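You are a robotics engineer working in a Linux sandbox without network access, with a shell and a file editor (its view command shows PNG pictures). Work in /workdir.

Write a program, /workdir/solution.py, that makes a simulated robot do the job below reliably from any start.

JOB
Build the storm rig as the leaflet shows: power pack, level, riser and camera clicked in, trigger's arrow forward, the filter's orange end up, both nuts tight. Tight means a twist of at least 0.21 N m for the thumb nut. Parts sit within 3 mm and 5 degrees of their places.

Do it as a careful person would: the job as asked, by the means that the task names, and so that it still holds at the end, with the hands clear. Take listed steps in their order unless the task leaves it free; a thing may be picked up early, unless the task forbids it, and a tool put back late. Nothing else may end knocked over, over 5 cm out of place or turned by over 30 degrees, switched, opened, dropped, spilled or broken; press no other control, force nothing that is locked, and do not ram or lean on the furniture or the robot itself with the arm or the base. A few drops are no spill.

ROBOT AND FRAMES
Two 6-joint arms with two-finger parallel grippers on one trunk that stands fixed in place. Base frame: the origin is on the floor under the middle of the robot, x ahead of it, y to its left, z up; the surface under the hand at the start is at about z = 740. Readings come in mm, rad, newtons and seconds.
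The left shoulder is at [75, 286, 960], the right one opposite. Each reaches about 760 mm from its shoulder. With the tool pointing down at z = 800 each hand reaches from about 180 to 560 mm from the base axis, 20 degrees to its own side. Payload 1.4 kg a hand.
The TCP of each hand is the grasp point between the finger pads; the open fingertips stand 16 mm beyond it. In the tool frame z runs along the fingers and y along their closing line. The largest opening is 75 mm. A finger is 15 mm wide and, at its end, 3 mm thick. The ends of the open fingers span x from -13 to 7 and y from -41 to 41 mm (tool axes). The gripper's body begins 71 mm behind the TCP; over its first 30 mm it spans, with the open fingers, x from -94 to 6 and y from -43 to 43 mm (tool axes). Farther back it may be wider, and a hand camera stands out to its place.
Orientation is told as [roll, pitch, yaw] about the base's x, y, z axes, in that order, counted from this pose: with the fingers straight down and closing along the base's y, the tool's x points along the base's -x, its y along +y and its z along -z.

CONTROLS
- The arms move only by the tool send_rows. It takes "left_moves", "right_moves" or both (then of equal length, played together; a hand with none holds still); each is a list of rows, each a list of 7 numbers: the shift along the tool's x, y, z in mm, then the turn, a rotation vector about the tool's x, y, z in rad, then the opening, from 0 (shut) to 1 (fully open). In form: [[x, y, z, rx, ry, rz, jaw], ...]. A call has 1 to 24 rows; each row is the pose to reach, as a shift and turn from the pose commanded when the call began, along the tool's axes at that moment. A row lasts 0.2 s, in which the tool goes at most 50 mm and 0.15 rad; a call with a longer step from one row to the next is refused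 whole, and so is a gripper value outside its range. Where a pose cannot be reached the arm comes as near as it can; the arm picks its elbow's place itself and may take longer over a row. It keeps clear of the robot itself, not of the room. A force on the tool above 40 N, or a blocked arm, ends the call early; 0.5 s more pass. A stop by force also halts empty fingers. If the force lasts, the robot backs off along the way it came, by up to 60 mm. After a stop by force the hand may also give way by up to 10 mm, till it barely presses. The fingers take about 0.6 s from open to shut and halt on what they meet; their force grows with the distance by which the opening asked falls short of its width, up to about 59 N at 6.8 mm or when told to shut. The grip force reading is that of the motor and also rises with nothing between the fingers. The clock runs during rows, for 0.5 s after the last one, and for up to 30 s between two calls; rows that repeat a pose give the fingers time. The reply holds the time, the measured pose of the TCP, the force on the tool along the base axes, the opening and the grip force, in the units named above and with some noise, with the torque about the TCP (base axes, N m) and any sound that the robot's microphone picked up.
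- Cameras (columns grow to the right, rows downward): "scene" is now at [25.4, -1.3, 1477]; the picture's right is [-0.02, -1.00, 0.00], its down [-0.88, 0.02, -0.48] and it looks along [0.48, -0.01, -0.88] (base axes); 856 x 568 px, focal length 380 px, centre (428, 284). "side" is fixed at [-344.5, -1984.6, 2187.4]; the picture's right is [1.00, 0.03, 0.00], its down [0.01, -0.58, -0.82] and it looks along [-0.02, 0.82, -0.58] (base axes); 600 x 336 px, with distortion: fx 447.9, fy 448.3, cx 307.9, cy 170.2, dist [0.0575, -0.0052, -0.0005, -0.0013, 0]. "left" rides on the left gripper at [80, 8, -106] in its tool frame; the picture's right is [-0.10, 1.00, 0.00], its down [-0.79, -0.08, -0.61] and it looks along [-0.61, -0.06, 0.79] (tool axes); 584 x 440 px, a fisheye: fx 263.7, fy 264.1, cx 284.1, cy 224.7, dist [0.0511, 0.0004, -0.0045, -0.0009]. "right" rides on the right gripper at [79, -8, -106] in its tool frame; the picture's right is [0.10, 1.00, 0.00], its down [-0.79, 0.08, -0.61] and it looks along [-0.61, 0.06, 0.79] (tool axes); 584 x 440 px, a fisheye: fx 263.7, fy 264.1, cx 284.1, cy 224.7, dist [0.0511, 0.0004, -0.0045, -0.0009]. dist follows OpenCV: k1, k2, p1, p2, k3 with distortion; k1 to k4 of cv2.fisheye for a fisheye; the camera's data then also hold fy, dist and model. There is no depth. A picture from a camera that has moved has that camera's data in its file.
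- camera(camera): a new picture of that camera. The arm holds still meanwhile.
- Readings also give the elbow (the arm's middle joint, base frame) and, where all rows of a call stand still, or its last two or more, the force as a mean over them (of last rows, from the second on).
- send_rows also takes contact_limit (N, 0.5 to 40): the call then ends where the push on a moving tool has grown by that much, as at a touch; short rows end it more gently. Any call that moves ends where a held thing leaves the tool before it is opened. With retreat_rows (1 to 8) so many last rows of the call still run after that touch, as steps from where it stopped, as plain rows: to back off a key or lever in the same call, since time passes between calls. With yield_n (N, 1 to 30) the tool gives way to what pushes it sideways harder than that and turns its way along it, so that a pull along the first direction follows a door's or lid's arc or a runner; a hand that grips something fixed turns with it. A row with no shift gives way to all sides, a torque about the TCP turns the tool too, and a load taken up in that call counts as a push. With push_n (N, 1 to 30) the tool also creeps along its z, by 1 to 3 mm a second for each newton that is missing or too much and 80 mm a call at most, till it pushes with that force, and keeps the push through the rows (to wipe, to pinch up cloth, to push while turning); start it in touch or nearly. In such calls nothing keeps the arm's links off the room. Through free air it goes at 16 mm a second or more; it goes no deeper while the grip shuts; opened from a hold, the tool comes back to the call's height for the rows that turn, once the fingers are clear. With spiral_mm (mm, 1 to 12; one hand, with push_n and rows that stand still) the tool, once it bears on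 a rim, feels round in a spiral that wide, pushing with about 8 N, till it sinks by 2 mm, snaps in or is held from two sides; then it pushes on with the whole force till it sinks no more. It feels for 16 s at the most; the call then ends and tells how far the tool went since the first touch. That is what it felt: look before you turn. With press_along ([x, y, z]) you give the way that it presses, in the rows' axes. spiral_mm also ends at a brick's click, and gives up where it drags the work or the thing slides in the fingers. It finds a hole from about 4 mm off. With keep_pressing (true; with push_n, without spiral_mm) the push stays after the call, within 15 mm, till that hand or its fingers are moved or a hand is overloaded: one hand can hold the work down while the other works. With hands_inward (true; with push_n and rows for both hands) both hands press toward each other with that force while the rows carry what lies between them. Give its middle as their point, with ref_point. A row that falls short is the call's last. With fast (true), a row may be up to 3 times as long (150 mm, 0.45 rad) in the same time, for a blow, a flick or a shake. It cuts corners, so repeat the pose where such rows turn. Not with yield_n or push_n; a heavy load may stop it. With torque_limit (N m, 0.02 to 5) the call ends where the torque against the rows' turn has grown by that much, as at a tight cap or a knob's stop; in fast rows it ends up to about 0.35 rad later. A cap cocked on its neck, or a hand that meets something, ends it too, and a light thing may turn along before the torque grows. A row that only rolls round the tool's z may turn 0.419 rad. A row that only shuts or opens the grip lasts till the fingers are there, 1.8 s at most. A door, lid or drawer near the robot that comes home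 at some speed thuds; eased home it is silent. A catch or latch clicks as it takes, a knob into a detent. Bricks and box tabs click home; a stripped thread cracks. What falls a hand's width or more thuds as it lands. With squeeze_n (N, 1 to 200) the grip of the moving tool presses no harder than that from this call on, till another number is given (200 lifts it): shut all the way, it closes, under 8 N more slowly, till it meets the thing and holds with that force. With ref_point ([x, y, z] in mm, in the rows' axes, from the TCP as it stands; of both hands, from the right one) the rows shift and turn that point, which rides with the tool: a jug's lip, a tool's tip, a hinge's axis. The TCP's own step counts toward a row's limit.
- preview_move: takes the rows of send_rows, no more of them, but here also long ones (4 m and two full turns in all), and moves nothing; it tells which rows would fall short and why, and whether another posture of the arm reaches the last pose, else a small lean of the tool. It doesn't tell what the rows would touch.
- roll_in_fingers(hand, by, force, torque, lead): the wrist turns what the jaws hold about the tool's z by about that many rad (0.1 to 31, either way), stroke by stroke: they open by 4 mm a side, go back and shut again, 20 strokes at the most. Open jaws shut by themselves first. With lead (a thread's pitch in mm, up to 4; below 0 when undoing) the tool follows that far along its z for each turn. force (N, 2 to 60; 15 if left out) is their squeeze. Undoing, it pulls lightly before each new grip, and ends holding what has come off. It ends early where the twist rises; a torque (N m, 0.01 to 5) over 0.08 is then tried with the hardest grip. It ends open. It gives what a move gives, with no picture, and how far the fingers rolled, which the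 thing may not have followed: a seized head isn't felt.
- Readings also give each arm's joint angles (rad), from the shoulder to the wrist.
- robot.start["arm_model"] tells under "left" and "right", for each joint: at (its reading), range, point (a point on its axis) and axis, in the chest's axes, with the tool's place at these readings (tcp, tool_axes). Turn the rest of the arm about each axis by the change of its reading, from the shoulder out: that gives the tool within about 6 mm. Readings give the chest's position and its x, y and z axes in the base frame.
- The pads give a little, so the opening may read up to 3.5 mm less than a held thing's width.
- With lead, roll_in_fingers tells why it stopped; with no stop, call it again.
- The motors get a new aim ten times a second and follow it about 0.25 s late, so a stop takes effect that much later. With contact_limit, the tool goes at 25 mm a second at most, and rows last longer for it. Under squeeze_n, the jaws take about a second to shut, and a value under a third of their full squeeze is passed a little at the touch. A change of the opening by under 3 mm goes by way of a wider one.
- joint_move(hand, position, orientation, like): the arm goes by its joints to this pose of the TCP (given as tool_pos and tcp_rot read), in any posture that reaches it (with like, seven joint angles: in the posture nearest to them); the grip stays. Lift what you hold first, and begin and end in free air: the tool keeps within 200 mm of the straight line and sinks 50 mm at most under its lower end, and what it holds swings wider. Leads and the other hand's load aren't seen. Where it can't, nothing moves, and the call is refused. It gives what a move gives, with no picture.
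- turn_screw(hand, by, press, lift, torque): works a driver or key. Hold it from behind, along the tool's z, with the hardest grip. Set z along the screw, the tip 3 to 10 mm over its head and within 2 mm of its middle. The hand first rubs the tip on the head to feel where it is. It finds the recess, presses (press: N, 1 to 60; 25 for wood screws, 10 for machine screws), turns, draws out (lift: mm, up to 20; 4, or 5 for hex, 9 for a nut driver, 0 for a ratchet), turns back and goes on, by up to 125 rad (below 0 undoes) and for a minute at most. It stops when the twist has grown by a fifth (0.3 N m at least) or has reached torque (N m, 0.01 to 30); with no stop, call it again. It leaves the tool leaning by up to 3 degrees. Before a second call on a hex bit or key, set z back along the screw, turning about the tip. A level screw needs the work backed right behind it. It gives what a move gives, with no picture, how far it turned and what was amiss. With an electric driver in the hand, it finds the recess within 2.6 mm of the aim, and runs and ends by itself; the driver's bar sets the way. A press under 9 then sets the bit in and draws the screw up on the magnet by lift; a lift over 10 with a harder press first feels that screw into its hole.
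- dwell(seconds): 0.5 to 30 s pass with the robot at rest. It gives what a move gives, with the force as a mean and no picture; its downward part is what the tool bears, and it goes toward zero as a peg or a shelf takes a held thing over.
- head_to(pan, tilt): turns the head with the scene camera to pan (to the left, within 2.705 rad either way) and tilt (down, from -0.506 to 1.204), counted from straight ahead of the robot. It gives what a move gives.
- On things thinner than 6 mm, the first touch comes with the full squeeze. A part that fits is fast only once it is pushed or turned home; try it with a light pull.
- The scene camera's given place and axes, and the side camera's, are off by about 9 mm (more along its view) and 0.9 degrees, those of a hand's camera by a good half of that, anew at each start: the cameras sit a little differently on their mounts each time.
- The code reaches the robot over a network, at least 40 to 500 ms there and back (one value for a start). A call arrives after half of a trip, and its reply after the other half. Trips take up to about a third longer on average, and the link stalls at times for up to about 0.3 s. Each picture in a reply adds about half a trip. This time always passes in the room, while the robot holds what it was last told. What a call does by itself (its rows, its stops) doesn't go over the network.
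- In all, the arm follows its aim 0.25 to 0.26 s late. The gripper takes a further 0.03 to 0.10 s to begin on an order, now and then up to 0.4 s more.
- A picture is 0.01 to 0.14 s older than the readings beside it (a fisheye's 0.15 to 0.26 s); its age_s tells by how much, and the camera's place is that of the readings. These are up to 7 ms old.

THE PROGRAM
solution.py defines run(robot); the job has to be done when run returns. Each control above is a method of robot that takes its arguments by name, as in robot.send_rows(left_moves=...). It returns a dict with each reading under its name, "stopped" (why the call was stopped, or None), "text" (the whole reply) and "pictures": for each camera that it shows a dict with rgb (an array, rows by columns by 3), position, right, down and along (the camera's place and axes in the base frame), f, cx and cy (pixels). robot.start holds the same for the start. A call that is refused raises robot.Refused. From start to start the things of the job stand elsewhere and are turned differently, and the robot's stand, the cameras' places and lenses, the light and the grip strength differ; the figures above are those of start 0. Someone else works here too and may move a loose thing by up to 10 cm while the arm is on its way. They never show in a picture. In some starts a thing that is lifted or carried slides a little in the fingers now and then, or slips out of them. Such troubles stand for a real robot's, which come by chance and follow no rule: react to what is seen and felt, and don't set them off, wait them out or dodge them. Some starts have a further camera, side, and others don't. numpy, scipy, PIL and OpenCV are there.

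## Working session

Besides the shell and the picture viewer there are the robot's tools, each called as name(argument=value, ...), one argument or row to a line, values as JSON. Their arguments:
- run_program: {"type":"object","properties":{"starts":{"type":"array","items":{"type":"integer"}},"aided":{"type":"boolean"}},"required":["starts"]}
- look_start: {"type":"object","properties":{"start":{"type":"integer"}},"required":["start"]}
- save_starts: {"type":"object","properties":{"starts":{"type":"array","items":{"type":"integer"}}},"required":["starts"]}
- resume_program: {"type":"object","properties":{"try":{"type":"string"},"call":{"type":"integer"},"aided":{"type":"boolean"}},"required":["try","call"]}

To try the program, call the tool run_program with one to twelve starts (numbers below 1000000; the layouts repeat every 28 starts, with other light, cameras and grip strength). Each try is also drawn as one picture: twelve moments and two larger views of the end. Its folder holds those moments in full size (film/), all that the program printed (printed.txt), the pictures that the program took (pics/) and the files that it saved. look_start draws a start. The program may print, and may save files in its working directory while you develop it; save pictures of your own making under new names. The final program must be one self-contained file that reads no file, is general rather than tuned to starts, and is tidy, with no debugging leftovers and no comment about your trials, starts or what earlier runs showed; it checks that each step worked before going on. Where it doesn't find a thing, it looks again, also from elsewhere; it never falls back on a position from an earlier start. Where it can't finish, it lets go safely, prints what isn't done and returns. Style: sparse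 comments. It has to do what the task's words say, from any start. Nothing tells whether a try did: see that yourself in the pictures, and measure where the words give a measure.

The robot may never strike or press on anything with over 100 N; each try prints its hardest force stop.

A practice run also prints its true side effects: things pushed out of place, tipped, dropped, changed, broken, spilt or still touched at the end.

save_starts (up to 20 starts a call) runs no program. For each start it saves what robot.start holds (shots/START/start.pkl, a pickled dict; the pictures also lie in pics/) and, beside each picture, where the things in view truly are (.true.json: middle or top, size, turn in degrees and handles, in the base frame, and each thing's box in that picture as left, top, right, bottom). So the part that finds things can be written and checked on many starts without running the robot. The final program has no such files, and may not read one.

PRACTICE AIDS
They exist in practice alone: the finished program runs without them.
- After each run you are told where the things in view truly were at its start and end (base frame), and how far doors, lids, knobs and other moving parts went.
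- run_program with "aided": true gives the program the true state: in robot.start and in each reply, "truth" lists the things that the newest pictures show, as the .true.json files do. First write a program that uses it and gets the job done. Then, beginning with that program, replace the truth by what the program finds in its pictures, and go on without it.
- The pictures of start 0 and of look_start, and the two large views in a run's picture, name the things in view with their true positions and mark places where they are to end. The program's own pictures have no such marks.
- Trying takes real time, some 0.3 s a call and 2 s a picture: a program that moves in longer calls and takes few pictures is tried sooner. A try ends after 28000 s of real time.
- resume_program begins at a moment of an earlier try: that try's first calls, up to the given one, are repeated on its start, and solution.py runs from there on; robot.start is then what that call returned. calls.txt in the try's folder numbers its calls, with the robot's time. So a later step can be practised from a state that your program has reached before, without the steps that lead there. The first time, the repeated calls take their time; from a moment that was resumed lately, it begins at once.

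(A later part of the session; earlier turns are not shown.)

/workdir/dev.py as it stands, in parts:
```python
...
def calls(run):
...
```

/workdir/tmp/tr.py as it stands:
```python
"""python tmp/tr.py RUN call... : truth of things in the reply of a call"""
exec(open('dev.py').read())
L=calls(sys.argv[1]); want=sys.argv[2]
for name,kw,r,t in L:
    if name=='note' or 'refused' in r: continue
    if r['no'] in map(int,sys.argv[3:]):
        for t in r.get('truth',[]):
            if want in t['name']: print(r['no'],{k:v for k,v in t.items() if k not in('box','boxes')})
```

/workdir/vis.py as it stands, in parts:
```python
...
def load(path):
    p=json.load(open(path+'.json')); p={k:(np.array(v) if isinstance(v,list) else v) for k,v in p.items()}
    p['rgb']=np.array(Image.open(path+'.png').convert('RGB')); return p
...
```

```bash
cd /workdir && cat > tmp/tg.py <<'E'
"""trigger truth vs camera at the end of each run, and the notes of its insertion"""
import sys,glob,pickle,numpy as np
for d in sorted(glob.glob('/workdir/runs/'+sys.argv[1])):
    L=pickle.load(open(d+'/calls.pkl','rb')); on=False; out=[]; last={}
    for name,kw,r,t in L:
        if name=='note':
            if r[0]=='step': on='trigger' in r[2]
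            if on and r[0] in('aimed','lowered','spiral','seen','left'): out.append(r[0][:2]+str(np.round(r[1],1).tolist()))
        elif 'refused' not in r:
            for x in r.get('truth',[]): last[x['name']]=x
    tr=[x for n,x in last.items() if 'trigger' in n]; cam=[x for n,x in last.items() if 'silver camera' in n]
    print(d[-7:],' '.join(out))
    print('   ',[{k:v for k,v in x.items() if k not in('box','boxes','name','size','handles')} for x in tr+cam])
E
python tmp/tg.py '034_*'
```

```text
start67 ai[1.3, 24.9, 0.7] lo[-2.2, 1.6, -0.2] se[-0.5, -1.0, 0.1] le[-0.3, 0.7, -0.4]
    [{'centre': [384.0, -23.0, 901.0], 'yaw': -77.0, 'tilt': 0, 'foot_top_z': [886.0, 916.0]}, {'centre': [351.0, -31.0, 843.0], 'yaw': -76.0, 'tilt': 0, 'foot_top_z': [794.0, 891.0]}]
start69 ai[-0.5, 25.1, -0.1] lo[-0.5, -1.2, 0.3] se[0.2, -1.1, 0.2] le[-0.1, 0.6, -0.4]
    [{'centre': [353.0, -37.0, 901.0], 'yaw': -91.0, 'tilt': 0, 'foot_top_z': [886.0, 916.0]}, {'centre': [320.0, -36.0, 843.0], 'yaw': -90.0, 'tilt': 0, 'foot_top_z': [794.0, 891.0]}]
start71 ai[-0.1, 24.9, -0.4] lo[-1.1, 2.3, 0.3] se[0.2, 2.7, -0.0] le[-0.1, 4.3, -0.4] ai[0.4, 25.4, -0.5] lo[-0.2, -1.6, 0.0] se[-0.9, -1.2, 0.2] le[-0.2, 0.5, -0.3]
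    [{'centre': [207.0, -112.0, 835.0], 'yaw': -89.0, 'tilt': 94, 'foot_top_z': [811.0, 858.0]}, {'centre': [267.0, -111.0, 803.0], 'yaw': -89.0, 'tilt': 91, 'foot_top_z': [750.0, 856.0]}]
start72 ai[0.6, 25.2, -1.0] lo[-1.0, 0.6, 0.1] se[-0.6, -0.9, -0.2] le[-0.2, -0.2, -0.3]
    [{'centre': [328.0, -55.0, 901.0], 'yaw': -76.0, 'tilt': 0, 'foot_top_z': [886.0, 916.0]}, {'centre': [296.0, -64.0, 843.0], 'yaw': -76.0, 'tilt': 0, 'foot_top_z': [794.0, 891.0]}]
start73 ai[0.7, 24.5, -0.3] lo[-1.5, -1.9, -0.2] se[-0.2, -1.2, 0.1] le[-0.3, 0.1, -0.2]
    [{'centre': [402.0, 1.0, 901.0], 'yaw': -90.0, 'tilt': 0, 'foot_top_z': [886.0, 916.0]}, {'centre': [368.0, 1.0, 843.0], 'yaw': -90.0, 'tilt': 0, 'foot_top_z': [794.0, 891.0]}]
start74 ai[1.1, 25.6, 0.2] lo[-0.1, 2.5, 0.0] se[0.6, -1.1, 0.1] le[0.0, 0.0, -0.4]
    [{'centre': [352.0, -109.0, 901.0], 'yaw': -76.0, 'tilt': 0, 'foot_top_z': [886.0, 916.0]}, {'centre': [319.0, -116.0, 843.0], 'yaw': -76.0, 'tilt': 0, 'foot_top_z': [794.0, 891.0]}]
start76 ai[-0.2, 25.6, 0.8] lo[-0.3, 25.2, -0.6] sp[-0.4, -5.3, -1.0] se[-0.7, -9.1, 0.6] le[0.1, 0.0, -0.3]
    [{'centre': [413.0, 0.0, 901.0], 'yaw': -86.0, 'tilt': 0, 'foot_top_z': [886.0, 916.0]}, {'centre': [379.0, 0.0, 843.0], 'yaw': -90.0, 'tilt': 0, 'foot_top_z': [794.0, 891.0]}]
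start77 ai[1.1, 25.6, 0.0] lo[0.0, 1.4, -0.7] se[0.4, 1.8, -0.3] le[0.1, 2.3, -0.5]
    [{'centre': [360.0, -121.0, 901.0], 'yaw': -74.0, 'tilt': 0, 'foot_top_z': [886.0, 916.0]}, {'centre': [326.0, -130.0, 843.0], 'yaw': -73.0, 'tilt': 0, 'foot_top_z': [794.0, 891.0]}]
start78 ai[-0.4, 24.7, -0.4] lo[0.4, -1.2, -0.4] se[0.5, -1.1, 0.3] le[-0.1, 0.3, -0.4]
    [{'centre': [307.0, -39.0, 901.0], 'yaw': -97.0, 'tilt': 0, 'foot_top_z': [886.0, 916.0]}, {'centre': [274.0, -35.0, 843.0], 'yaw': -97.0, 'tilt': 0, 'foot_top_z': [794.0, 891.0]}]
start79 ai[-0.8, 25.4, -0.0] lo[-0.1, -1.2, 0.5] se[0.4, -1.7, 0.5] le[0.0, 0.9, -0.3]
    [{'centre': [342.0, -33.0, 901.0], 'yaw': -75.0, 'tilt': 0, 'foot_top_z': [886.0, 916.0]}, {'centre': [310.0, -42.0, 843.0], 'yaw': -74.0, 'tilt': 0, 'foot_top_z': [794.0, 891.0]}]
start80 ai[1.7, 25.0, -0.3] lo[-0.5, -0.8, 0.2] se[0.3, -0.8, -0.2] le[0.1, 0.2, -0.4]
    [{'centre': [374.0, -71.0, 901.0], 'yaw': -76.0, 'tilt': 0, 'foot_top_z': [886.0, 916.0]}, {'centre': [341.0, -78.0, 843.0], 'yaw': -76.0, 'tilt': 0, 'foot_top_z': [794.0, 891.0]}]
start82 ai[1.3, 24.8, 0.5] lo[-0.5, -1.0, 0.1] se[-0.2, -1.0, -0.1] le[0.1, -0.8, -0.1]
    [{'centre': [394.0, -142.0, 901.0], 'yaw': -85.0, 'tilt': 0, 'foot_top_z': [886.0, 916.0]}, {'centre': [361.0, -144.0, 843.0], 'yaw': -86.0, 'tilt': 0, 'foot_top_z': [794.0, 891.0]}]
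```

```bash
cd /workdir && cat > tmp/tg2.py <<'E'
import sys,glob,pickle,numpy as np
for d in sorted(glob.glob('/workdir/runs/'+sys.argv[1])):
    L=pickle.load(open(d+'/calls.pkl','rb')); on=False; n=-1; print(d)
    for name,kw,r,t in L:
        if name=='note':
            if r[0]=='step': on='trigger' in r[2]; arm=r[3]; show=False
            if on and r[0] in('aimed','lowered','spiral','seen','left'): print('   ',r[0],np.round(r[1],1).tolist()); show=True
        elif 'refused' not in r:
            n+=1
            if on and show:
                tr=[(x['centre'],x['yaw']) for x in r.get('truth',[]) if 'trigger' in x['name']]
                if name=='camera': print(n,'cam',tr)
                else: print(n,{k:v for k,v in kw.items() if 'moves' not in k and k!='press_along'},r[arm+'_tool_pos'],np.round(np.degrees(r[arm+'_tcp_rot']),1),r[arm+'_wrist_force'],r[arm+'_grip_width'],(r['stopped'] or '')[:80],tr)
E
python tmp/tg2.py '034_start7[167]' | cut -c1-220
```

```text
/workdir/runs/034_start71
    aimed [-0.1, 24.9, -0.4]
282 {'contact_limit': 6} [355.7, -105.2, 914.2] [  2.2 -13.8  -0.9] [4.2, 1.2, -1.2] 33.0  [([355.0, -110.0, 902.0], -88.0)]
    lowered [-1.1, 2.3, 0.3]
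283 {'push_n': 12} [350.9, -104.3, 914.4] [  1.8 -17.8  -1.2] [13.4, 0.3, -5.8] 33.0  [([354.0, -110.0, 902.0], -89.0)]
284 cam [([353.0, -110.0, 902.0], -89.0)]
    seen [0.2, 2.7, -0.0]
285 {} [332.5, -104.9, 914.2] [  2.3 -13.8  -0.9] [3.0, 0.6, 0.1] 42.2  [([356.0, -109.0, 901.0], -89.0)]
286 {} [318.7, -106.4, 967.5] [  2.3 -13.4  -1.1] [0.9, 0.1, -1.4] 42.2  [([356.0, -109.0, 901.0], -89.0)]
287 cam [([356.0, -109.0, 901.0], -89.0)]
    left [-0.1, 4.3, -0.4]
288 {} [75.2, -534.2, 1007.9] [ -0.2  -8.1 -86.2] [0.8, -1.2, 0.6] 42.2  [([356.0, -109.0, 901.0], -89.0)]
289 cam [([356.0, -109.0, 901.0], -89.0)]
    aimed [0.4, 25.4, -0.5]
304 {} [381.4, -104.1, 913.3] [  3.1 -37.4  -1.2] [2.0, -3.2, -0.1] 33.0  [([377.0, -110.0, 902.0], -89.0)]
305 {} [381.5, -103.4, 914.1] [  3.1 -37.4  -1.2] [2.0, -3.2, 0.0] 33.0  [([376.0, -110.0, 902.0], -89.0)]
306 {'contact_limit': 6} [356.5, -102.9, 913.7] [  2.9 -37.5  -1.3] [3.2, -3.2, 0.3] 33.0  [([351.0, -109.0, 901.0], -90.0)]
    lowered [-0.2, -1.6, 0.0]
307 {'push_n': 12} [351.7, -104.1, 915.0] [  2.3 -41.1   0.4] [12.6, -5.1, -6.8] 33.0  [([350.0, -109.0, 902.0], -88.0)]
308 cam [([350.0, -109.0, 902.0], -88.0)]
    seen [-0.9, -1.2, 0.2]
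309 {} [337.5, -103.6, 913.8] [  3.2 -38.5  -1.2] [1.4, -1.5, -1.4] 41.9  [([352.0, -109.0, 901.0], -88.0)]
310 {} [302.8, -103.2, 957.9] [  2.7 -38.   -1.1] [1.0, -3.0, 0.4] 41.9  [([352.0, -109.0, 901.0], -88.0)]
311 cam [([352.0, -109.0, 901.0], -88.0)]
    left [-0.2, 0.5, -0.3]
/workdir/runs/034_start76
    aimed [-0.2, 25.6, 0.8]
270 {} [437.8, 8.5, 918.7] [  3.9 -12.1   0.1] [-4.8, -3.5, -2.9] 33.0  [([440.0, 1.0, 904.0], -90.0)]
271 {} [436.0, 6.6, 916.1] [  3.8 -11.9   0.1] [-1.6, -1.1, -1.8] 33.0  [([437.0, 0.0, 901.0], -90.0)]
272 {'contact_limit': 6} [436.5, 6.9, 916.4] [  3.9 -12.1   0.1] [-2.6, -2.7, -1.8] 33.0 stopped in row 2 (right hand): the force on the tool changed by as much as was a [([438.0, 0.0, 902.0], -90.0)]
    lowered [-0.3, 25.2, -0.6]
273 {'push_n': 10, 'spiral_mm': 3} [402.7, 7.4, 916.6] [  4.5 -19.   -1.5] [8.2, 0.1, -10.1] 33.0  [([411.0, -1.0, 902.0], -91.0)]
    spiral [-0.4, -5.3, -1.0]
274 {'push_n': 12} [399.2, 7.7, 918.3] [  4.6 -19.9  -1.4] [15.6, 3.5, -6.3] 33.0  [([408.0, -1.0, 903.0], -91.0)]
275 cam [([408.0, -1.0, 903.0], -91.0)]
    seen [-0.7, -9.1, 0.6]
276 {} [358.1, -7.1, 917.2] [  1.4 -10.8   0.6] [0.5, 0.1, -0.6] 42.2  [([413.0, 0.0, 901.0], -86.0)]
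277 {} [347.7, -5.7, 970.7] [  1.2 -10.4   1. ] [0.1, -0.4, -0.8] 42.2  [([413.0, 0.0, 901.0], -86.0)]
278 cam [([413.0, 0.0, 901.0], -86.0)]
    left [0.1, 0.0, -0.3]
/workdir/runs/034_start77
    aimed [1.1, 25.6, 0.0]
275 {} [386.0, -105.3, 918.3] [  0.8 -15.1  16.5] [2.6, 1.3, -1.0] 33.0  [([383.0, -115.0, 903.0], -74.0)]
276 {'contact_limit': 6} [363.4, -112.0, 917.3] [  1.3 -15.8  16.4] [2.7, 1.7, 1.8] 33.0  [([361.0, -121.0, 902.0], -74.0)]
    lowered [0.0, 1.4, -0.7]
277 {'push_n': 12} [358.1, -112.1, 918.4] [  1.3 -20.6  16.3] [10.7, 4.1, -3.0] 33.2  [([359.0, -122.0, 902.0], -74.0)]
278 cam [([359.0, -122.0, 902.0], -74.0)]
    seen [0.4, 1.8, -0.3]
279 {} [338.9, -119.9, 916.4] [  1.  -16.1  16.6] [0.7, 0.6, 0.4] 42.2  [([360.0, -121.0, 901.0], -74.0)]
280 {} [325.9, -124.9, 969.6] [  1.  -15.6  16.4] [0.5, 0.5, 0.2] 42.2  [([360.0, -121.0, 901.0], -74.0)]
281 cam [([360.0, -121.0, 901.0], -74.0)]
    left [0.1, 2.3, -0.5]
```

```bash
cd /workdir && python tmp/sd.py "034_start76" 1 | cut -c1-700; cat tmp/path.py; python show.py 034_start76 1 | grep -n -B8 -A2 "slipped" | cut -c1-170 | head -40
```

```text
== 034_start76 aside-nut levelr0[1] packr30[1] weighl0[2] weighl44[3] riserr0[1] 167!camera riser slipped out of fingers. riserr10[3] camerr10[1] triggr38[3] >0 triggr10[2] holder10[2] darkr10[2] gradr20[1] 342!tall graduated filter slipped out of fingers. 399!no tall graduated filter is in sight. 544!Stopped: too many setbacks. 544!Not done: tall graduated filter, roof post, roof
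"""python tmp/path.py RUN from to : commanded tool path and where it stopped"""
exec(open('dev.py').read())
L=calls(sys.argv[1])
for name,kw,r,t in L:
    if name=='send_rows' and 'refused' not in r and int(sys.argv[2])<=r['no']<=int(sys.argv[3]):
        h='left' if 'left_moves' in kw else 'right'
        print(r['no'],h,len(kw[h+'_moves']),np.round(r[h+'_tool_pos']),np.degrees(r[h+'_tcp_rot']).round(),r[h+'_grip_width'],r['stopped'],r.get('heard',''))
93-155 held weig0.58/1
94-155 seen [-0.5 0.5 0.3]
95-158 look plat0.74/3 came0.62/1 rise0.79/2 trig0.53/1 weig0.80/1
96-158 left [-0.2 0. -0.5] [] True
97-158 step 4 camera riser right 0.0 1.0 False
98-162 look plat0.75/1 came0.80/1 rise0.72/1 stan0.81/0 hold0.59/1 trig0.79/2 nut0.83/0 nut0.78/1 filt0.84/2
99-164 look plat0.72/1 came0.72/1 rise0.77/1 stan0.68/0 hold0.49/1 trig0.78/1 nut0.81/0 nut0.76/0 filt0.87/3
100-167 r 5  [414.9 -226.1 811.3] F [2. 0. -1.] w 0.0 stopped in row 5 (right hand): the held thing left the tool
101:167 PRINT Setback: the camera riser slipped out of the fingers.
102-169 survey plat0.87/0 roof0.96/3 leaf0.88/19 nut0.85/0 nut0.75/1 trig0.92/5 came0.72/3 hold0.90/2
103-172 look plat0.85/1 came0.78/1 stan0.75/1 hold0.83/1 nut0.91/1 nut0.92/0 filt0.97/0 filt0.91/1
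--
193-327 look plat0.64/1 roof0.84/1 hold0.61/1
194-327 seen [-0.7 0.3 20.5]
195-330 look plat0.70/1 roof0.84/1 filt0.72/3
196-330 left [-0. -0.1 0.3] [] True
197-330 step 9 tall graduated filter right 20.0 1.1 False
198-333 look stan0.77/2 nut0.88/1 nut0.82/0 filt0.66/2
199-335 look stan0.73/2 nut0.81/1 nut0.79/0 filt0.59/4
200-342 r 17  [365.9 -164.7 1021.5] F [-0. -0. -0.] w 0.0 heard: thud, thud, thud stopped in row 17 (right hand): the held thing left the tool
201:342 PRINT Setback: the tall graduated filter slipped out of the fingers.
202-344 survey plat0.80/2 roof0.96/2 leaf0.89/18 nut0.86/1 nut0.76/1
203-347 look plat0.78/1 roof0.85/1 stan0.80/1
```

```bash
cd /workdir && python tmp/path.py 034_start76 334 343; python tmp/tr.py 034_start76 "" 335 | cut -c1-170; ls runs/034_start76 runs/034_start76/film | head -30
```

```text
334 right 6 [ 455. -373.  872.] [  4. -19. -92.] 19.8 None 
336 right 7 [ 454. -384.  848.] [  5. -19. -91.] 19.8 None 
337 right 3 [ 453. -382.  846.] [  4. -19. -91.] 19.8 None 
338 right 3 [ 454. -383.  847.] [  5. -19. -91.] 19.8 None 
339 right 3 [ 457. -382.  849.] [  5. -19. -91.] 19.8 None 
340 right 1 [ 455. -382.  849.] [  5. -18. -91.] 1.0 None 
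341 right 7 [ 455. -381.  881.] [  5. -18. -91.] 1.0 None 
342 right 17 [ 366. -165. 1022.] [  4. -13.   2.] 0.0 stopped in row 17 (right hand): the held thing left the tool; the commanded pose is now the measured one thud, thud, thud
343 right 20 [  74. -536. 1006.] [ -0.  -8. -86.] 74.9 None 
335 {'name': 'ground plate', 'centre': [405.0, 0.0, 760.0], 'size': [250.0, 170.0, 41.0], 'yaw': -90.0, 'tilt': 0, 'foot_top_z': [740.0, 781.0]}
335 {'name': 'lightning trigger', 'centre': [413.0, 0.0, 901.0], 'size': [34.0, 45.0, 30.0], 'yaw': -86.0, 'tilt': 0, 'foot_top_z': [886.0, 916.0]}
335 {'name': 'filter holder', 'centre': [321.0, -1.0, 838.0], 'size': [84.0, 23.0, 83.0], 'yaw': -90.0, 'tilt': 0, 'foot_top_z': [796.0, 879.0]}
335 {'name': 'square dark filter', 'centre': [323.0, -1.0, 838.0], 'size': [75.0, 2.0, 75.0], 'yaw': 90.0, 'tilt': 0, 'foot_top_z': [800.0, 875.0]}
335 {'name': 'tall graduated filter', 'centre': [455.0, -380.0, 795.0], 'size': [75.0, 2.0, 100.0], 'yaw': -90.0, 'tilt': 2, 'foot_top_z': [745.0, 845.0]}
335 {'name': 'round weight', 'centre': [456.0, -92.0, 757.0], 'size': [50.0, 50.0, 16.0], 'yaw': 12.0, 'tilt': 0, 'foot_top_z': [749.0, 765.0]}
335 {'name': 'round weight', 'centre': [456.0, 92.0, 757.0], 'size': [50.0, 50.0, 16.0], 'yaw': 83.0, 'tilt': 0, 'foot_top_z': [749.0, 765.0]}
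335 {'name': 'roof post', 'centre': [505.0, 420.0, 847.0], 'size': [16.0, 16.0, 204.0], 'yaw': -90.0, 'tilt': 0, 'foot_top_z': [745.0, 949.0]}
335 {'name': 'roof post', 'centre': [505.0, 350.0, 847.0], 'size': [16.0, 16.0, 204.0], 'yaw': -90.0, 'tilt': 0, 'foot_top_z': [745.0, 949.0]}
335 {'name': 'rain roof', 'centre': [339.0, 290.0, 752.0], 'size': [230.0, 160.0, 24.0], 'yaw': -106.0, 'tilt': 0, 'foot_top_z': [740.0, 764.0]}
335 {'name': 'camera riser', 'centre': [397.0, -2.0, 775.0], 'size': [52.0, 66.0, 52.0], 'yaw': -90.0, 'tilt': 0, 'foot_top_z': [749.0, 801.0]}
335 {'name': 'power pack', 'centre': [463.0, 0.0, 769.0], 'size': [71.0, 39.0, 40.0], 'yaw': 90.0, 'tilt': 0, 'foot_top_z': [749.0, 789.0]}
335 {'name': 'bubble level', 'centre': [341.0, -88.0, 759.0], 'size': [25.0, 25.0, 19.0], 'yaw': 53.0, 'tilt': 0, 'foot_top_z': [749.0, 768.0]}
335 {'name': 'silver camera', 'centre': [379.0, 0.0, 843.0], 'size': [124.0, 104.0, 97.0], 'yaw': -90.0, 'tilt': 0, 'foot_top_z': [794.0, 891.0]}
335 {'name': 'thumb nut', 'centre': [281.0, -436.0, 747.0], 'size': [30.0, 30.0, 14.0], 'yaw': -173.0, 'tilt': 0, 'foot_top_z': [740.0, 754.0]}
335 {'name': 'thumb nut', 'centre': [291.0, -295.0, 747.0], 'size': [30.0, 30.0, 14.0], 'yaw': -8.0, 'tilt': 0, 'foot_top_z': [740.0, 754.0]}
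runs/034_start76:
calls.pkl
calls.txt
film
film.png
pics
printed.txt
solution.py

runs/034_start76/film:
00_0s.png
01_69s.png
02_134s.png
03_252s.png
04_360s.png
05_559s.png
06_762s.png
07_949s.png
08_1081s.png
09_1314s.png
10_1467s.png
11_1468s.png
```

```bash
cd /workdir && cat src/d_view.py; cat tmp/t1.py
```

```text
# ---------------------------------------------------------------- pictures

FAINT, PALE = 0.2, 0.7


def told_pose(picture):
    axes = np.array([picture[k] for k in ('right', 'down', 'along')]).T
    return pose(picture['position'], Rotation.from_matrix(axes).as_matrix())


def tone(rgb):
    """Colours in units of how much a surface's look may vary."""
    t = np.log(np.maximum(rgb, 0) + 0.2) @ np.float32([[0.9, 5, 0], [0.9, -5, -5], [0.9, 0, 5]])
    t[..., 1:] /= np.sqrt(1 + norm(t[..., 1:]) / 1.5)[..., None]
    return t.astype(np.float32)


def likeness(a, b):
    return np.exp(-0.5 * ((a - b) ** 2).sum(-1))


class View:
    """One picture, with its colours scaled so that the table is a neutral 1."""

    def __init__(self, picture, camera):
        self.camera = camera
        self.f = np.array([picture['f'], picture.get('fy', picture['f'])])
        self.c = np.array([picture['cx'], picture['cy']])
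        self.fisheye = np.array(picture['dist']) if picture.get('model') == 'fisheye' else None
        self.raw = np.asarray(picture['rgb'], np.float32)
        self.size = np.array(self.raw.shape[1::-1])
        self.blocked = np.zeros(self.raw.shape[:2], np.uint8)
        self.rgb = self.tones = None

    def balance(self, spots, white):
        """Divides by the table's colour at `spots`, which mostly show it. `white` serves if they are too few."""
        light = 1.0
        if len(spots) > 40:
            logs = np.log(self.sample(spots, cv2.blur(self.raw, (3, 3))) + 1)
            feature = np.c_[logs.mean(1) * 0.25, logs[:, 0] - logs[:, 1], logs[:, 2] - logs[:, 1]]
            crowd = (norm(feature[:, None] - feature) < 0.04).sum(1) * np.exp(2 * logs.min(1))
            like = norm(feature - feature[crowd.argmax()]) < 0.06
            white = np.exp(np.median(logs[like], 0))

            def terms(uv):
                x, y = ((uv - self.c) / 300).T
                return np.stack([1 + 0 * x, x, y, x * x, x * y, y * y], 1)
            A, b = terms(spots[like]), (logs[like] - np.log(white)).mean(1)
            w = np.ones(len(b))
            for _ in range(4):
                k = np.linalg.solve(A.T @ (A * w[:, None]) + np.eye(6), A.T @ (w * b))
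                w = 1 / (1 + ((b - A @ k) / 0.03) ** 2)
            coarse = terms(grid(*(np.linspace(0, n, 16) for n in self.size))) @ k
            coarse = np.clip(coarse, (A @ k).min(), (A @ k).max()).reshape(16, 16).T
            light = cv2.resize(np.exp(coarse), tuple(self.size))[..., None]
        self.rgb = (self.raw / white / light).astype(np.float32)
        self.tones = tone(cv2.GaussianBlur(self.rgb, (0, 0), 0.6))
        return white

    def block(self, X, radii):
        X = apply(inv(self.camera.T), X)
        for uv, x, r in zip(self.project(X), X, radii):
            if x[2] > r:
                cv2.circle(self.blocked, tuple(uv.astype(int).tolist()), int(r * self.f[0] / x[2]) + 3, 1, -1)

    def project(self, X):
        if self.fisheye is None:
            return self.c + self.f * X[..., :2] / np.maximum(X[..., 2:], 1)
        r = np.hypot(X[..., 0], X[..., 1]) + 1e-9
        t = np.minimum(np.arctan2(r, X[..., 2]), 1.5)
        return self.c + self.f * X[..., :2] * (t * np.polyval([*self.fisheye[::-1], 1], t * t) / r)[..., None]

    def rays(self, uv):
        m = (np.asarray(uv, float) - self.c) / self.f
        if self.fisheye is None:
            return unit(np.concatenate([m, np.ones_like(m[..., :1])], -1))
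        r = t = norm(m)[..., None] + 1e-9
        for _ in range(5):
            t = r / np.polyval([*self.fisheye[::-1], 1], t * t)
        return np.concatenate([m / r * np.sin(t), np.cos(t)], -1)

    def pixel(self, X):
        return self.project(apply(inv(self.camera.T), X))

    def sample(self, uv, image):
        flat = np.asarray(uv, np.float32).reshape(-1, 2)
        if not len(flat):
            return np.zeros(np.shape(uv)[:-1] + image.shape[2:])
        spots = np.resize(flat, (-(-len(flat) // 512), 512, 2))
        out = cv2.remap(image, spots, None, cv2.INTER_LINEAR, borderMode=cv2.BORDER_REPLICATE)
        return out.reshape(-1, *image.shape[2:])[:len(flat)].reshape(np.shape(uv)[:-1] + image.shape[2:])

    def shows(self, uv, margin=3):
        inside = ((uv > margin) & (uv < self.size - 1 - margin)).all(-1)
        if self.fisheye is not None:
            inside &= norm(uv - self.c) < 296 - margin
        return inside & (self.sample(uv, self.blocked) == 0)


def first_hits(scene, dirs, shrink=0.0, up=EZ):
    """Casts rays from the camera into a list of (shape, pose in the camera's frame)."""
    best, owner = np.full(len(dirs), np.inf), np.full(len(dirs), -1)
    colour, normal = np.tile([0.92, 0.92, 0.92, 1], (len(dirs), 1)), np.zeros((len(dirs), 3))
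    for i, (shape, M) in enumerate(scene):
        t, which, n = shape.cast(-M[:3, 3] @ M[:3, :3], dirs @ M[:3, :3], shrink)
        m = t < best
        best[m], owner[m], colour[m], normal[m] = t[m], i, shape.colours[which[m]], n[m] @ M[:3, :3].T
    shade = colour[:, 3] + (1 - colour[:, 3]) * np.maximum(normal @ up, 0)
    return best, owner, colour[:, :3] * shade[:, None], normal


def thinned(index, most):
    return index[np.unique(np.linspace(0, len(index) - 1, min(most, len(index))).astype(int))]


class Match:
    """Compares parts, a list of (shape, pose in the subject's frame), with a picture.

    M stands for the subject's pose in the camera's frame; `others` may hide it.
    A `stray` subject may lie anywhere: its whole outline has to show, and bright metal may mirror anything.
    """

    def __init__(self, view, parts, others, stray=False):
        self.view, self.parts, self.others, self.stray, self.up = view, parts, others, stray, view.camera.T[2, :3]
        self.skin = np.vstack([apply(L, shape.skin) for shape, L in parts])
        self.middle = (self.skin.min(0) + self.skin.max(0)) / 2
        self.reach = norm(self.skin - self.middle).max()

    def glossy(self, colours):
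        return self.stray & (colours.min(-1) > 0.65)

    def alike(self, uv, colours):
        off = self.view.sample(uv, self.view.tones) - tone(colours)
        off[..., 0] -= self.glossy(colours) * np.clip(off[..., 0], 0, 1.5)
        return likeness(off, 0)

    def size(self, M):
        return self.view.f[0] * self.reach / max(norm(apply(M, self.middle)), self.reach)

    def nearby(self, M, extra=0.0):
        def cone(X, reach):
            return unit(X), np.arcsin(reach / norm(X)) if reach < norm(X) else PI
        axis, width = cone(apply(M, self.middle), self.reach)
        cones = [cone(apply(N, shape.middle), shape.reach) for shape, N in self.others]
        return [other for other, (a, w) in zip(self.others, cones) if np.arccos(min(a @ axis, 1)) < width + w + extra]

    def edges(self, M, others, most):
        """The edge points that the picture should show, with the colours to either side."""
        view, own = self.view, [(shape, M @ L) for shape, L in self.parts]
        rows = []
        for (shape, L), (_, N) in zip(self.parts, own):
            P, T, fillet, keep = shape.outline(inv(N)[:3, 3])
            rows.append(np.c_[apply(L, P), T @ L[:3, :3].T, fillet][keep])
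        rows = np.vstack(rows)
        P, fillet, X = rows[:, :3], rows[:, 6], apply(M, rows[:, :3])
        uv = view.project(X)
        along = view.project(X + rows[:, 3:6] @ M[:3, :3].T) - uv
        index = thinned(np.flatnonzero(view.shows(uv) & (X[:, 2] > 5) & (norm(along) > 0.12)), 3 * most)
        scene = own + others
        index = thinned(index[first_hits(scene, unit(X[index]), 0.3)[0] > norm(X[index]) - 0.5 - 1.5 * fillet[index]], most)
        uv, normal = uv[index], unit(along[index]) @ [[0, 1], [-1, 0]]
        aside = normal * (1.2 + 0.45 * fillet[index] * view.f[0] / norm(X[index]))[:, None]
        sides = first_hits(scene, view.rays(np.vstack([uv - aside, uv + aside])), up=self.up)
        (t0, t1), (o0, o1), (c0, c1), (n0, n1) = (np.split(x, 2) for x in sides)
        strong = norm(c1 - c0) > 0.2
        crease = ((n0 * n1).sum(1) < 0.8) | (o0 != o1) | (np.abs(np.minimum(t0, 1e4) - np.minimum(t1, 1e4)) > 8)
        in0, in1 = ((o >= 0) & (o < len(own)) for o in (o0, o1))
        real, outward = (strong | crease) & (in0 | in1), normal * (1.0 * in0 - in1)[:, None]
        trust = np.where((in0 != in1) & self.glossy(np.where(in0[:, None], c0, c1)), PALE, np.where(strong, 1, FAINT))
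        return Edges(view, *(values[real] for values in (P[index], uv, normal, outward, c1 - c0, trust)))

    def face(self, M, others, most):
        """Pixels that the parts should cover, their colours, and which of them nothing else hides."""
        view, own = self.view, [(shape, M @ L) for shape, L in self.parts]
        uv = np.clip(view.project(apply(M, self.skin)), -100, view.size + 100)
        lo, hi = uv.min(0) - 1, uv.max(0) + 1
        step = max(1.0, np.sqrt(np.prod(hi - lo) / (3 * most)))
        uv = grid(*(np.arange(a + step / 2, b, step) for a, b in zip(lo, hi)))
        depth, owner, colour, _ = first_hits(own, view.rays(uv), up=self.up)
        index = thinned(np.flatnonzero(owner >= 0), most)
        free = view.shows(uv[index]) & (first_hits(others, view.rays(uv[index]))[0] > depth[index])
        return uv[index], colour[index], free

    def colours(self, M):
        """The share of the parts that is in sight, and how well its colours agree. Near the hand it may lie in shadow."""
        uv, colours, free = self.face(M, self.nearby(M), 400)
        if free.sum() < 5:
            return 0.0, 0.0
        shades = (1, 0.75, 0.5) if norm(apply(M, self.middle)) < 180 else (1,)
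        return free.mean(), max(self.alike(uv[free], shade * colours[free]).mean() for shade in shades)

    def favour(self, M, N):
        """From -1 to 1: how the picture sides with M against N at the pixels where their colours differ widely."""
        others = self.nearby(M)
        uv = np.vstack([uv[free] for uv, _, free in (self.face(P, others, 1500) for P in (M, N))])
        due = [tone(first_hits([(shape, P @ L) for shape, L in self.parts], self.view.rays(uv), up=self.up)[2]) for P in (M, N)]
        shown, apart = self.view.sample(uv, self.view.tones), norm(due[0] - due[1])
        votes = (norm(shown - due[1]) - norm(shown - due[0])) / np.maximum(apart, 1)
        return votes[apart > 1.5].sum() / ((apart > 1.5).sum() + 15)

    def pixel_rates(self, M):
        moved = self.view.project(apply(M @ twist(np.vstack([np.zeros(6), 1e-4 * np.eye(6)])), self.middle))
        return moved[0], (moved[1:] - moved[0]).T / 1e-4

    def search(self, M, spread, turns):
        """Shifts and turns the parts' look across the picture. Gives (score, pose) for each turn."""
        view, size = self.view, self.size(M)
        centre, J = self.pixel_rates(M)
        C = J @ spread @ J.T + np.eye(2)
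        span = np.minimum(3 * np.sqrt(np.diag(C)), 110)
        step = max(np.clip(size / 22, 1, 3.5), np.sqrt(span.prod() / 350))
        shifts = grid(*(np.arange(-(s // step), s // step + 1) * step for s in span))
        far = ((shifts @ np.linalg.inv(C)) * shifts).sum(1)
        shifts, far = shifts[far < 9.5][:, None], far[far < 9.5]
        soft = cv2.GaussianBlur(view.rgb, (0, 0), 0.5 * step)
        hiders = self.hiders(M, centre, span + 1.3 * size)
        found = []
        for turn in turns:
            N = M @ pose(self.middle) @ spin(2, turn) @ pose(-self.middle)
            edges, (uv, colours, _) = self.edges(N, [], 110), self.face(N, [], 90)
            if len(edges.uv) < 6 or len(uv) < 4:
                continue
            at, across = edges.uv + shifts, (0.7 + 0.8 * step) * edges.normal
            response = np.minimum(edges.response(view.sample(at + across, soft) - view.sample(at - across, soft)), 1)
            alike = self.alike(uv + shifts, colours)
            score = 1 - 0.012 * far
            for value, where, weight in ((response, at, edges.trust), (alike, uv + shifts, np.ones(len(uv)))):
                score = score * ((value + (0.4 - value) * view.sample(where, hiders)) @ weight) / weight.sum()
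            found.append((score.max(), self.steer(N, spread, centre + shifts[score.argmax(), 0])))
        return found

    def hiders(self, M, centre, span):
        """1 at the pixels about `centre` where something lies before the parts."""
        view = self.view
        mask = np.ones(view.blocked.shape, np.float32)
        lo, hi = np.maximum(centre - span, 1).astype(int), np.minimum(centre + span, view.size - 1).astype(int)
        if (hi > lo + 1).all():
            counts = np.minimum(hi - lo, 70)
            uv = grid(*(np.linspace(a, b, n) for a, b, n in zip(lo, hi - 1, counts)))
            depth = first_hits(self.nearby(M, span.max() / view.f[0]), view.rays(uv))[0]
            hidden = (depth < norm(apply(M, self.middle)) + 0.3 * self.reach) | ~view.shows(uv, 1)
            mask[lo[1]:hi[1], lo[0]:hi[0]] = cv2.resize(np.float32(hidden.reshape(counts).T), tuple(hi - lo))
        return mask

    def steer(self, M, spread, target):
        for _ in range(3):
            centre, J = self.pixel_rates(M)
            M = M @ twist(spread @ J.T @ np.linalg.solve(J @ spread @ J.T + 0.1 * np.eye(2), target - centre))
        return M

    def refine(self, M, prior, spread, reaches):
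        """Fits the pose to the picture's edges. Gives it, the share of the edges found, and what they tell (6x6)."""
        stiff, others = np.linalg.inv(spread), self.nearby(M, 0.05)
        for reach in reaches:
            edges = self.edges(M, others, 450)
            if len(edges.uv) < 10:
                return M, 0.0, np.zeros((6, 6))
            offset, quality = edges.offsets(reach)
            length = edges.trust.sum() * min(1.0, 6 * self.size(M) / len(offset))
            weight = quality * edges.trust * min(length, 60) / edges.trust.sum() / 0.45 ** 2
            for width in np.linspace(reach, max(0.3 * reach, 0.6), 4):
                J, moved = edges.rates(M)
                miss = offset - moved
                w = weight / (1 + (miss / width) ** 2) ** 2
                info = J.T @ (J * w[:, None])
                M = M @ twist(np.linalg.solve(info + stiff, J.T @ (w * miss) + stiff @ untwist(inv(M) @ prior)))
        found, pale, weight = (quality > 0.3) & (np.abs(miss) < 1.2), edges.trust == PALE, edges.trust ** 2
        share = np.average(found, weights=weight)
        lopsided = self.stray * norm(((found - share) * weight) @ edges.outward) / weight.sum()
        if pale.mean() > 0.3:
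            share = min(share, found[pale].mean() + 0.1)
        return M, share * (1 - 1.5 * lopsided), info


class Edges:
    def __init__(self, view, P, uv, normal, outward, change, trust):
        self.view, self.P, self.uv, self.normal = view, P, uv, normal
        self.outward, self.change, self.trust = outward, change, trust

    def response(self, step):
        """How well the colour steps (..., edge, 3) match the expected ones; 1 is well."""
        signed = np.einsum('...ij,ij->...i', step, unit(self.change) / (0.1 + 0.3 * norm(self.change))[:, None])
        return np.where(self.trust == 1, np.maximum(signed, 0), norm(step) / 0.25)

    def offsets(self, reach):
        """Distance along each normal to the best matching step in the picture, and its quality."""
        s = np.arange(-reach - 1.5, reach + 1.6, 0.5)
        across, side = self.uv + s[:, None, None] * self.normal, self.normal @ [[0, 1], [-1, 0]]
        profile = sum(self.view.sample(across + k * side, self.view.rgb) for k in (-1, 0, 1)) / 3
        response = self.response(profile[4:] - profile[:-4])
        a, b, c, s = response[:-2], response[1:-1], response[2:], s[3:-3]
        merit = np.where((b >= a) & (b > c), np.minimum(b, 1.2) + 0.1 * b, 0) * np.exp(-(s[:, None] / reach) ** 2)
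        k, n = merit.argmax(0), np.arange(len(side))
        a, b, c = a[k, n], b[k, n], c[k, n]
        offset = s[k] + 0.25 * np.clip((a - c) / np.minimum(a - 2 * b + c, -1e-6), -1, 1)
        return offset, np.where(merit[k, n] > 0, np.clip((b - 0.2) / 0.6, 0, 1), 0)

    def rates(self, M):
        X = apply(M, self.P)
        uv = self.view.project(X)
        grad = ((self.view.project(X + 0.1 * M[:3, :3].T[:, None]) - uv) * self.normal).sum(-1).T * 10
        return np.hstack([grad, np.cross(self.P, grad)]), ((uv - self.uv) * self.normal).sum(1)


"""python tmp/t1.py RUN step call... : merit of the part at its seat in these pictures"""
exec(open('dev.py').read())
step=int(sys.argv[2]); L=calls(sys.argv[1]); ims=[]
pics=[r['no'] for name,kw,r,t in L if name=='camera' and 'refused' not in r and int(sys.argv[3])<=r['no']<=int(sys.argv[4]) and kw['camera']!='scene']
for n in pics:
    E,arm,r=moment(sys.argv[1],n); seat=E.seat_of(step); K=STEPS[step][0]
    part=min([t for t in E.things if t.kind is K],key=lambda t:norm(t.T[:3,3]-(seat.base.T@seat.at)[:3,3]))
    if arm.held is part: continue
    part.reset(seat.base,seat.at@pose((0,0,float(sys.argv[5]) if len(sys.argv)>5 else 0)),SEAT_SPREAD); part.known=True; part.fallen=False
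    v,seen=E.look(arm,part); m=E.match(v,part); M=inv(v.camera.T)@part.T
    print(n,arm.name[0],TR[-2:],np.round(m.colours(M),2),'eye',apply(inv(part.T),v.camera.T[:3,3]).round())
    if m.colours(M)[0]>.15: ims.append(closeup(E,v,part,max(160,0) if K is not NUT else 70,300,n))
sheet(ims[:15],5)
```

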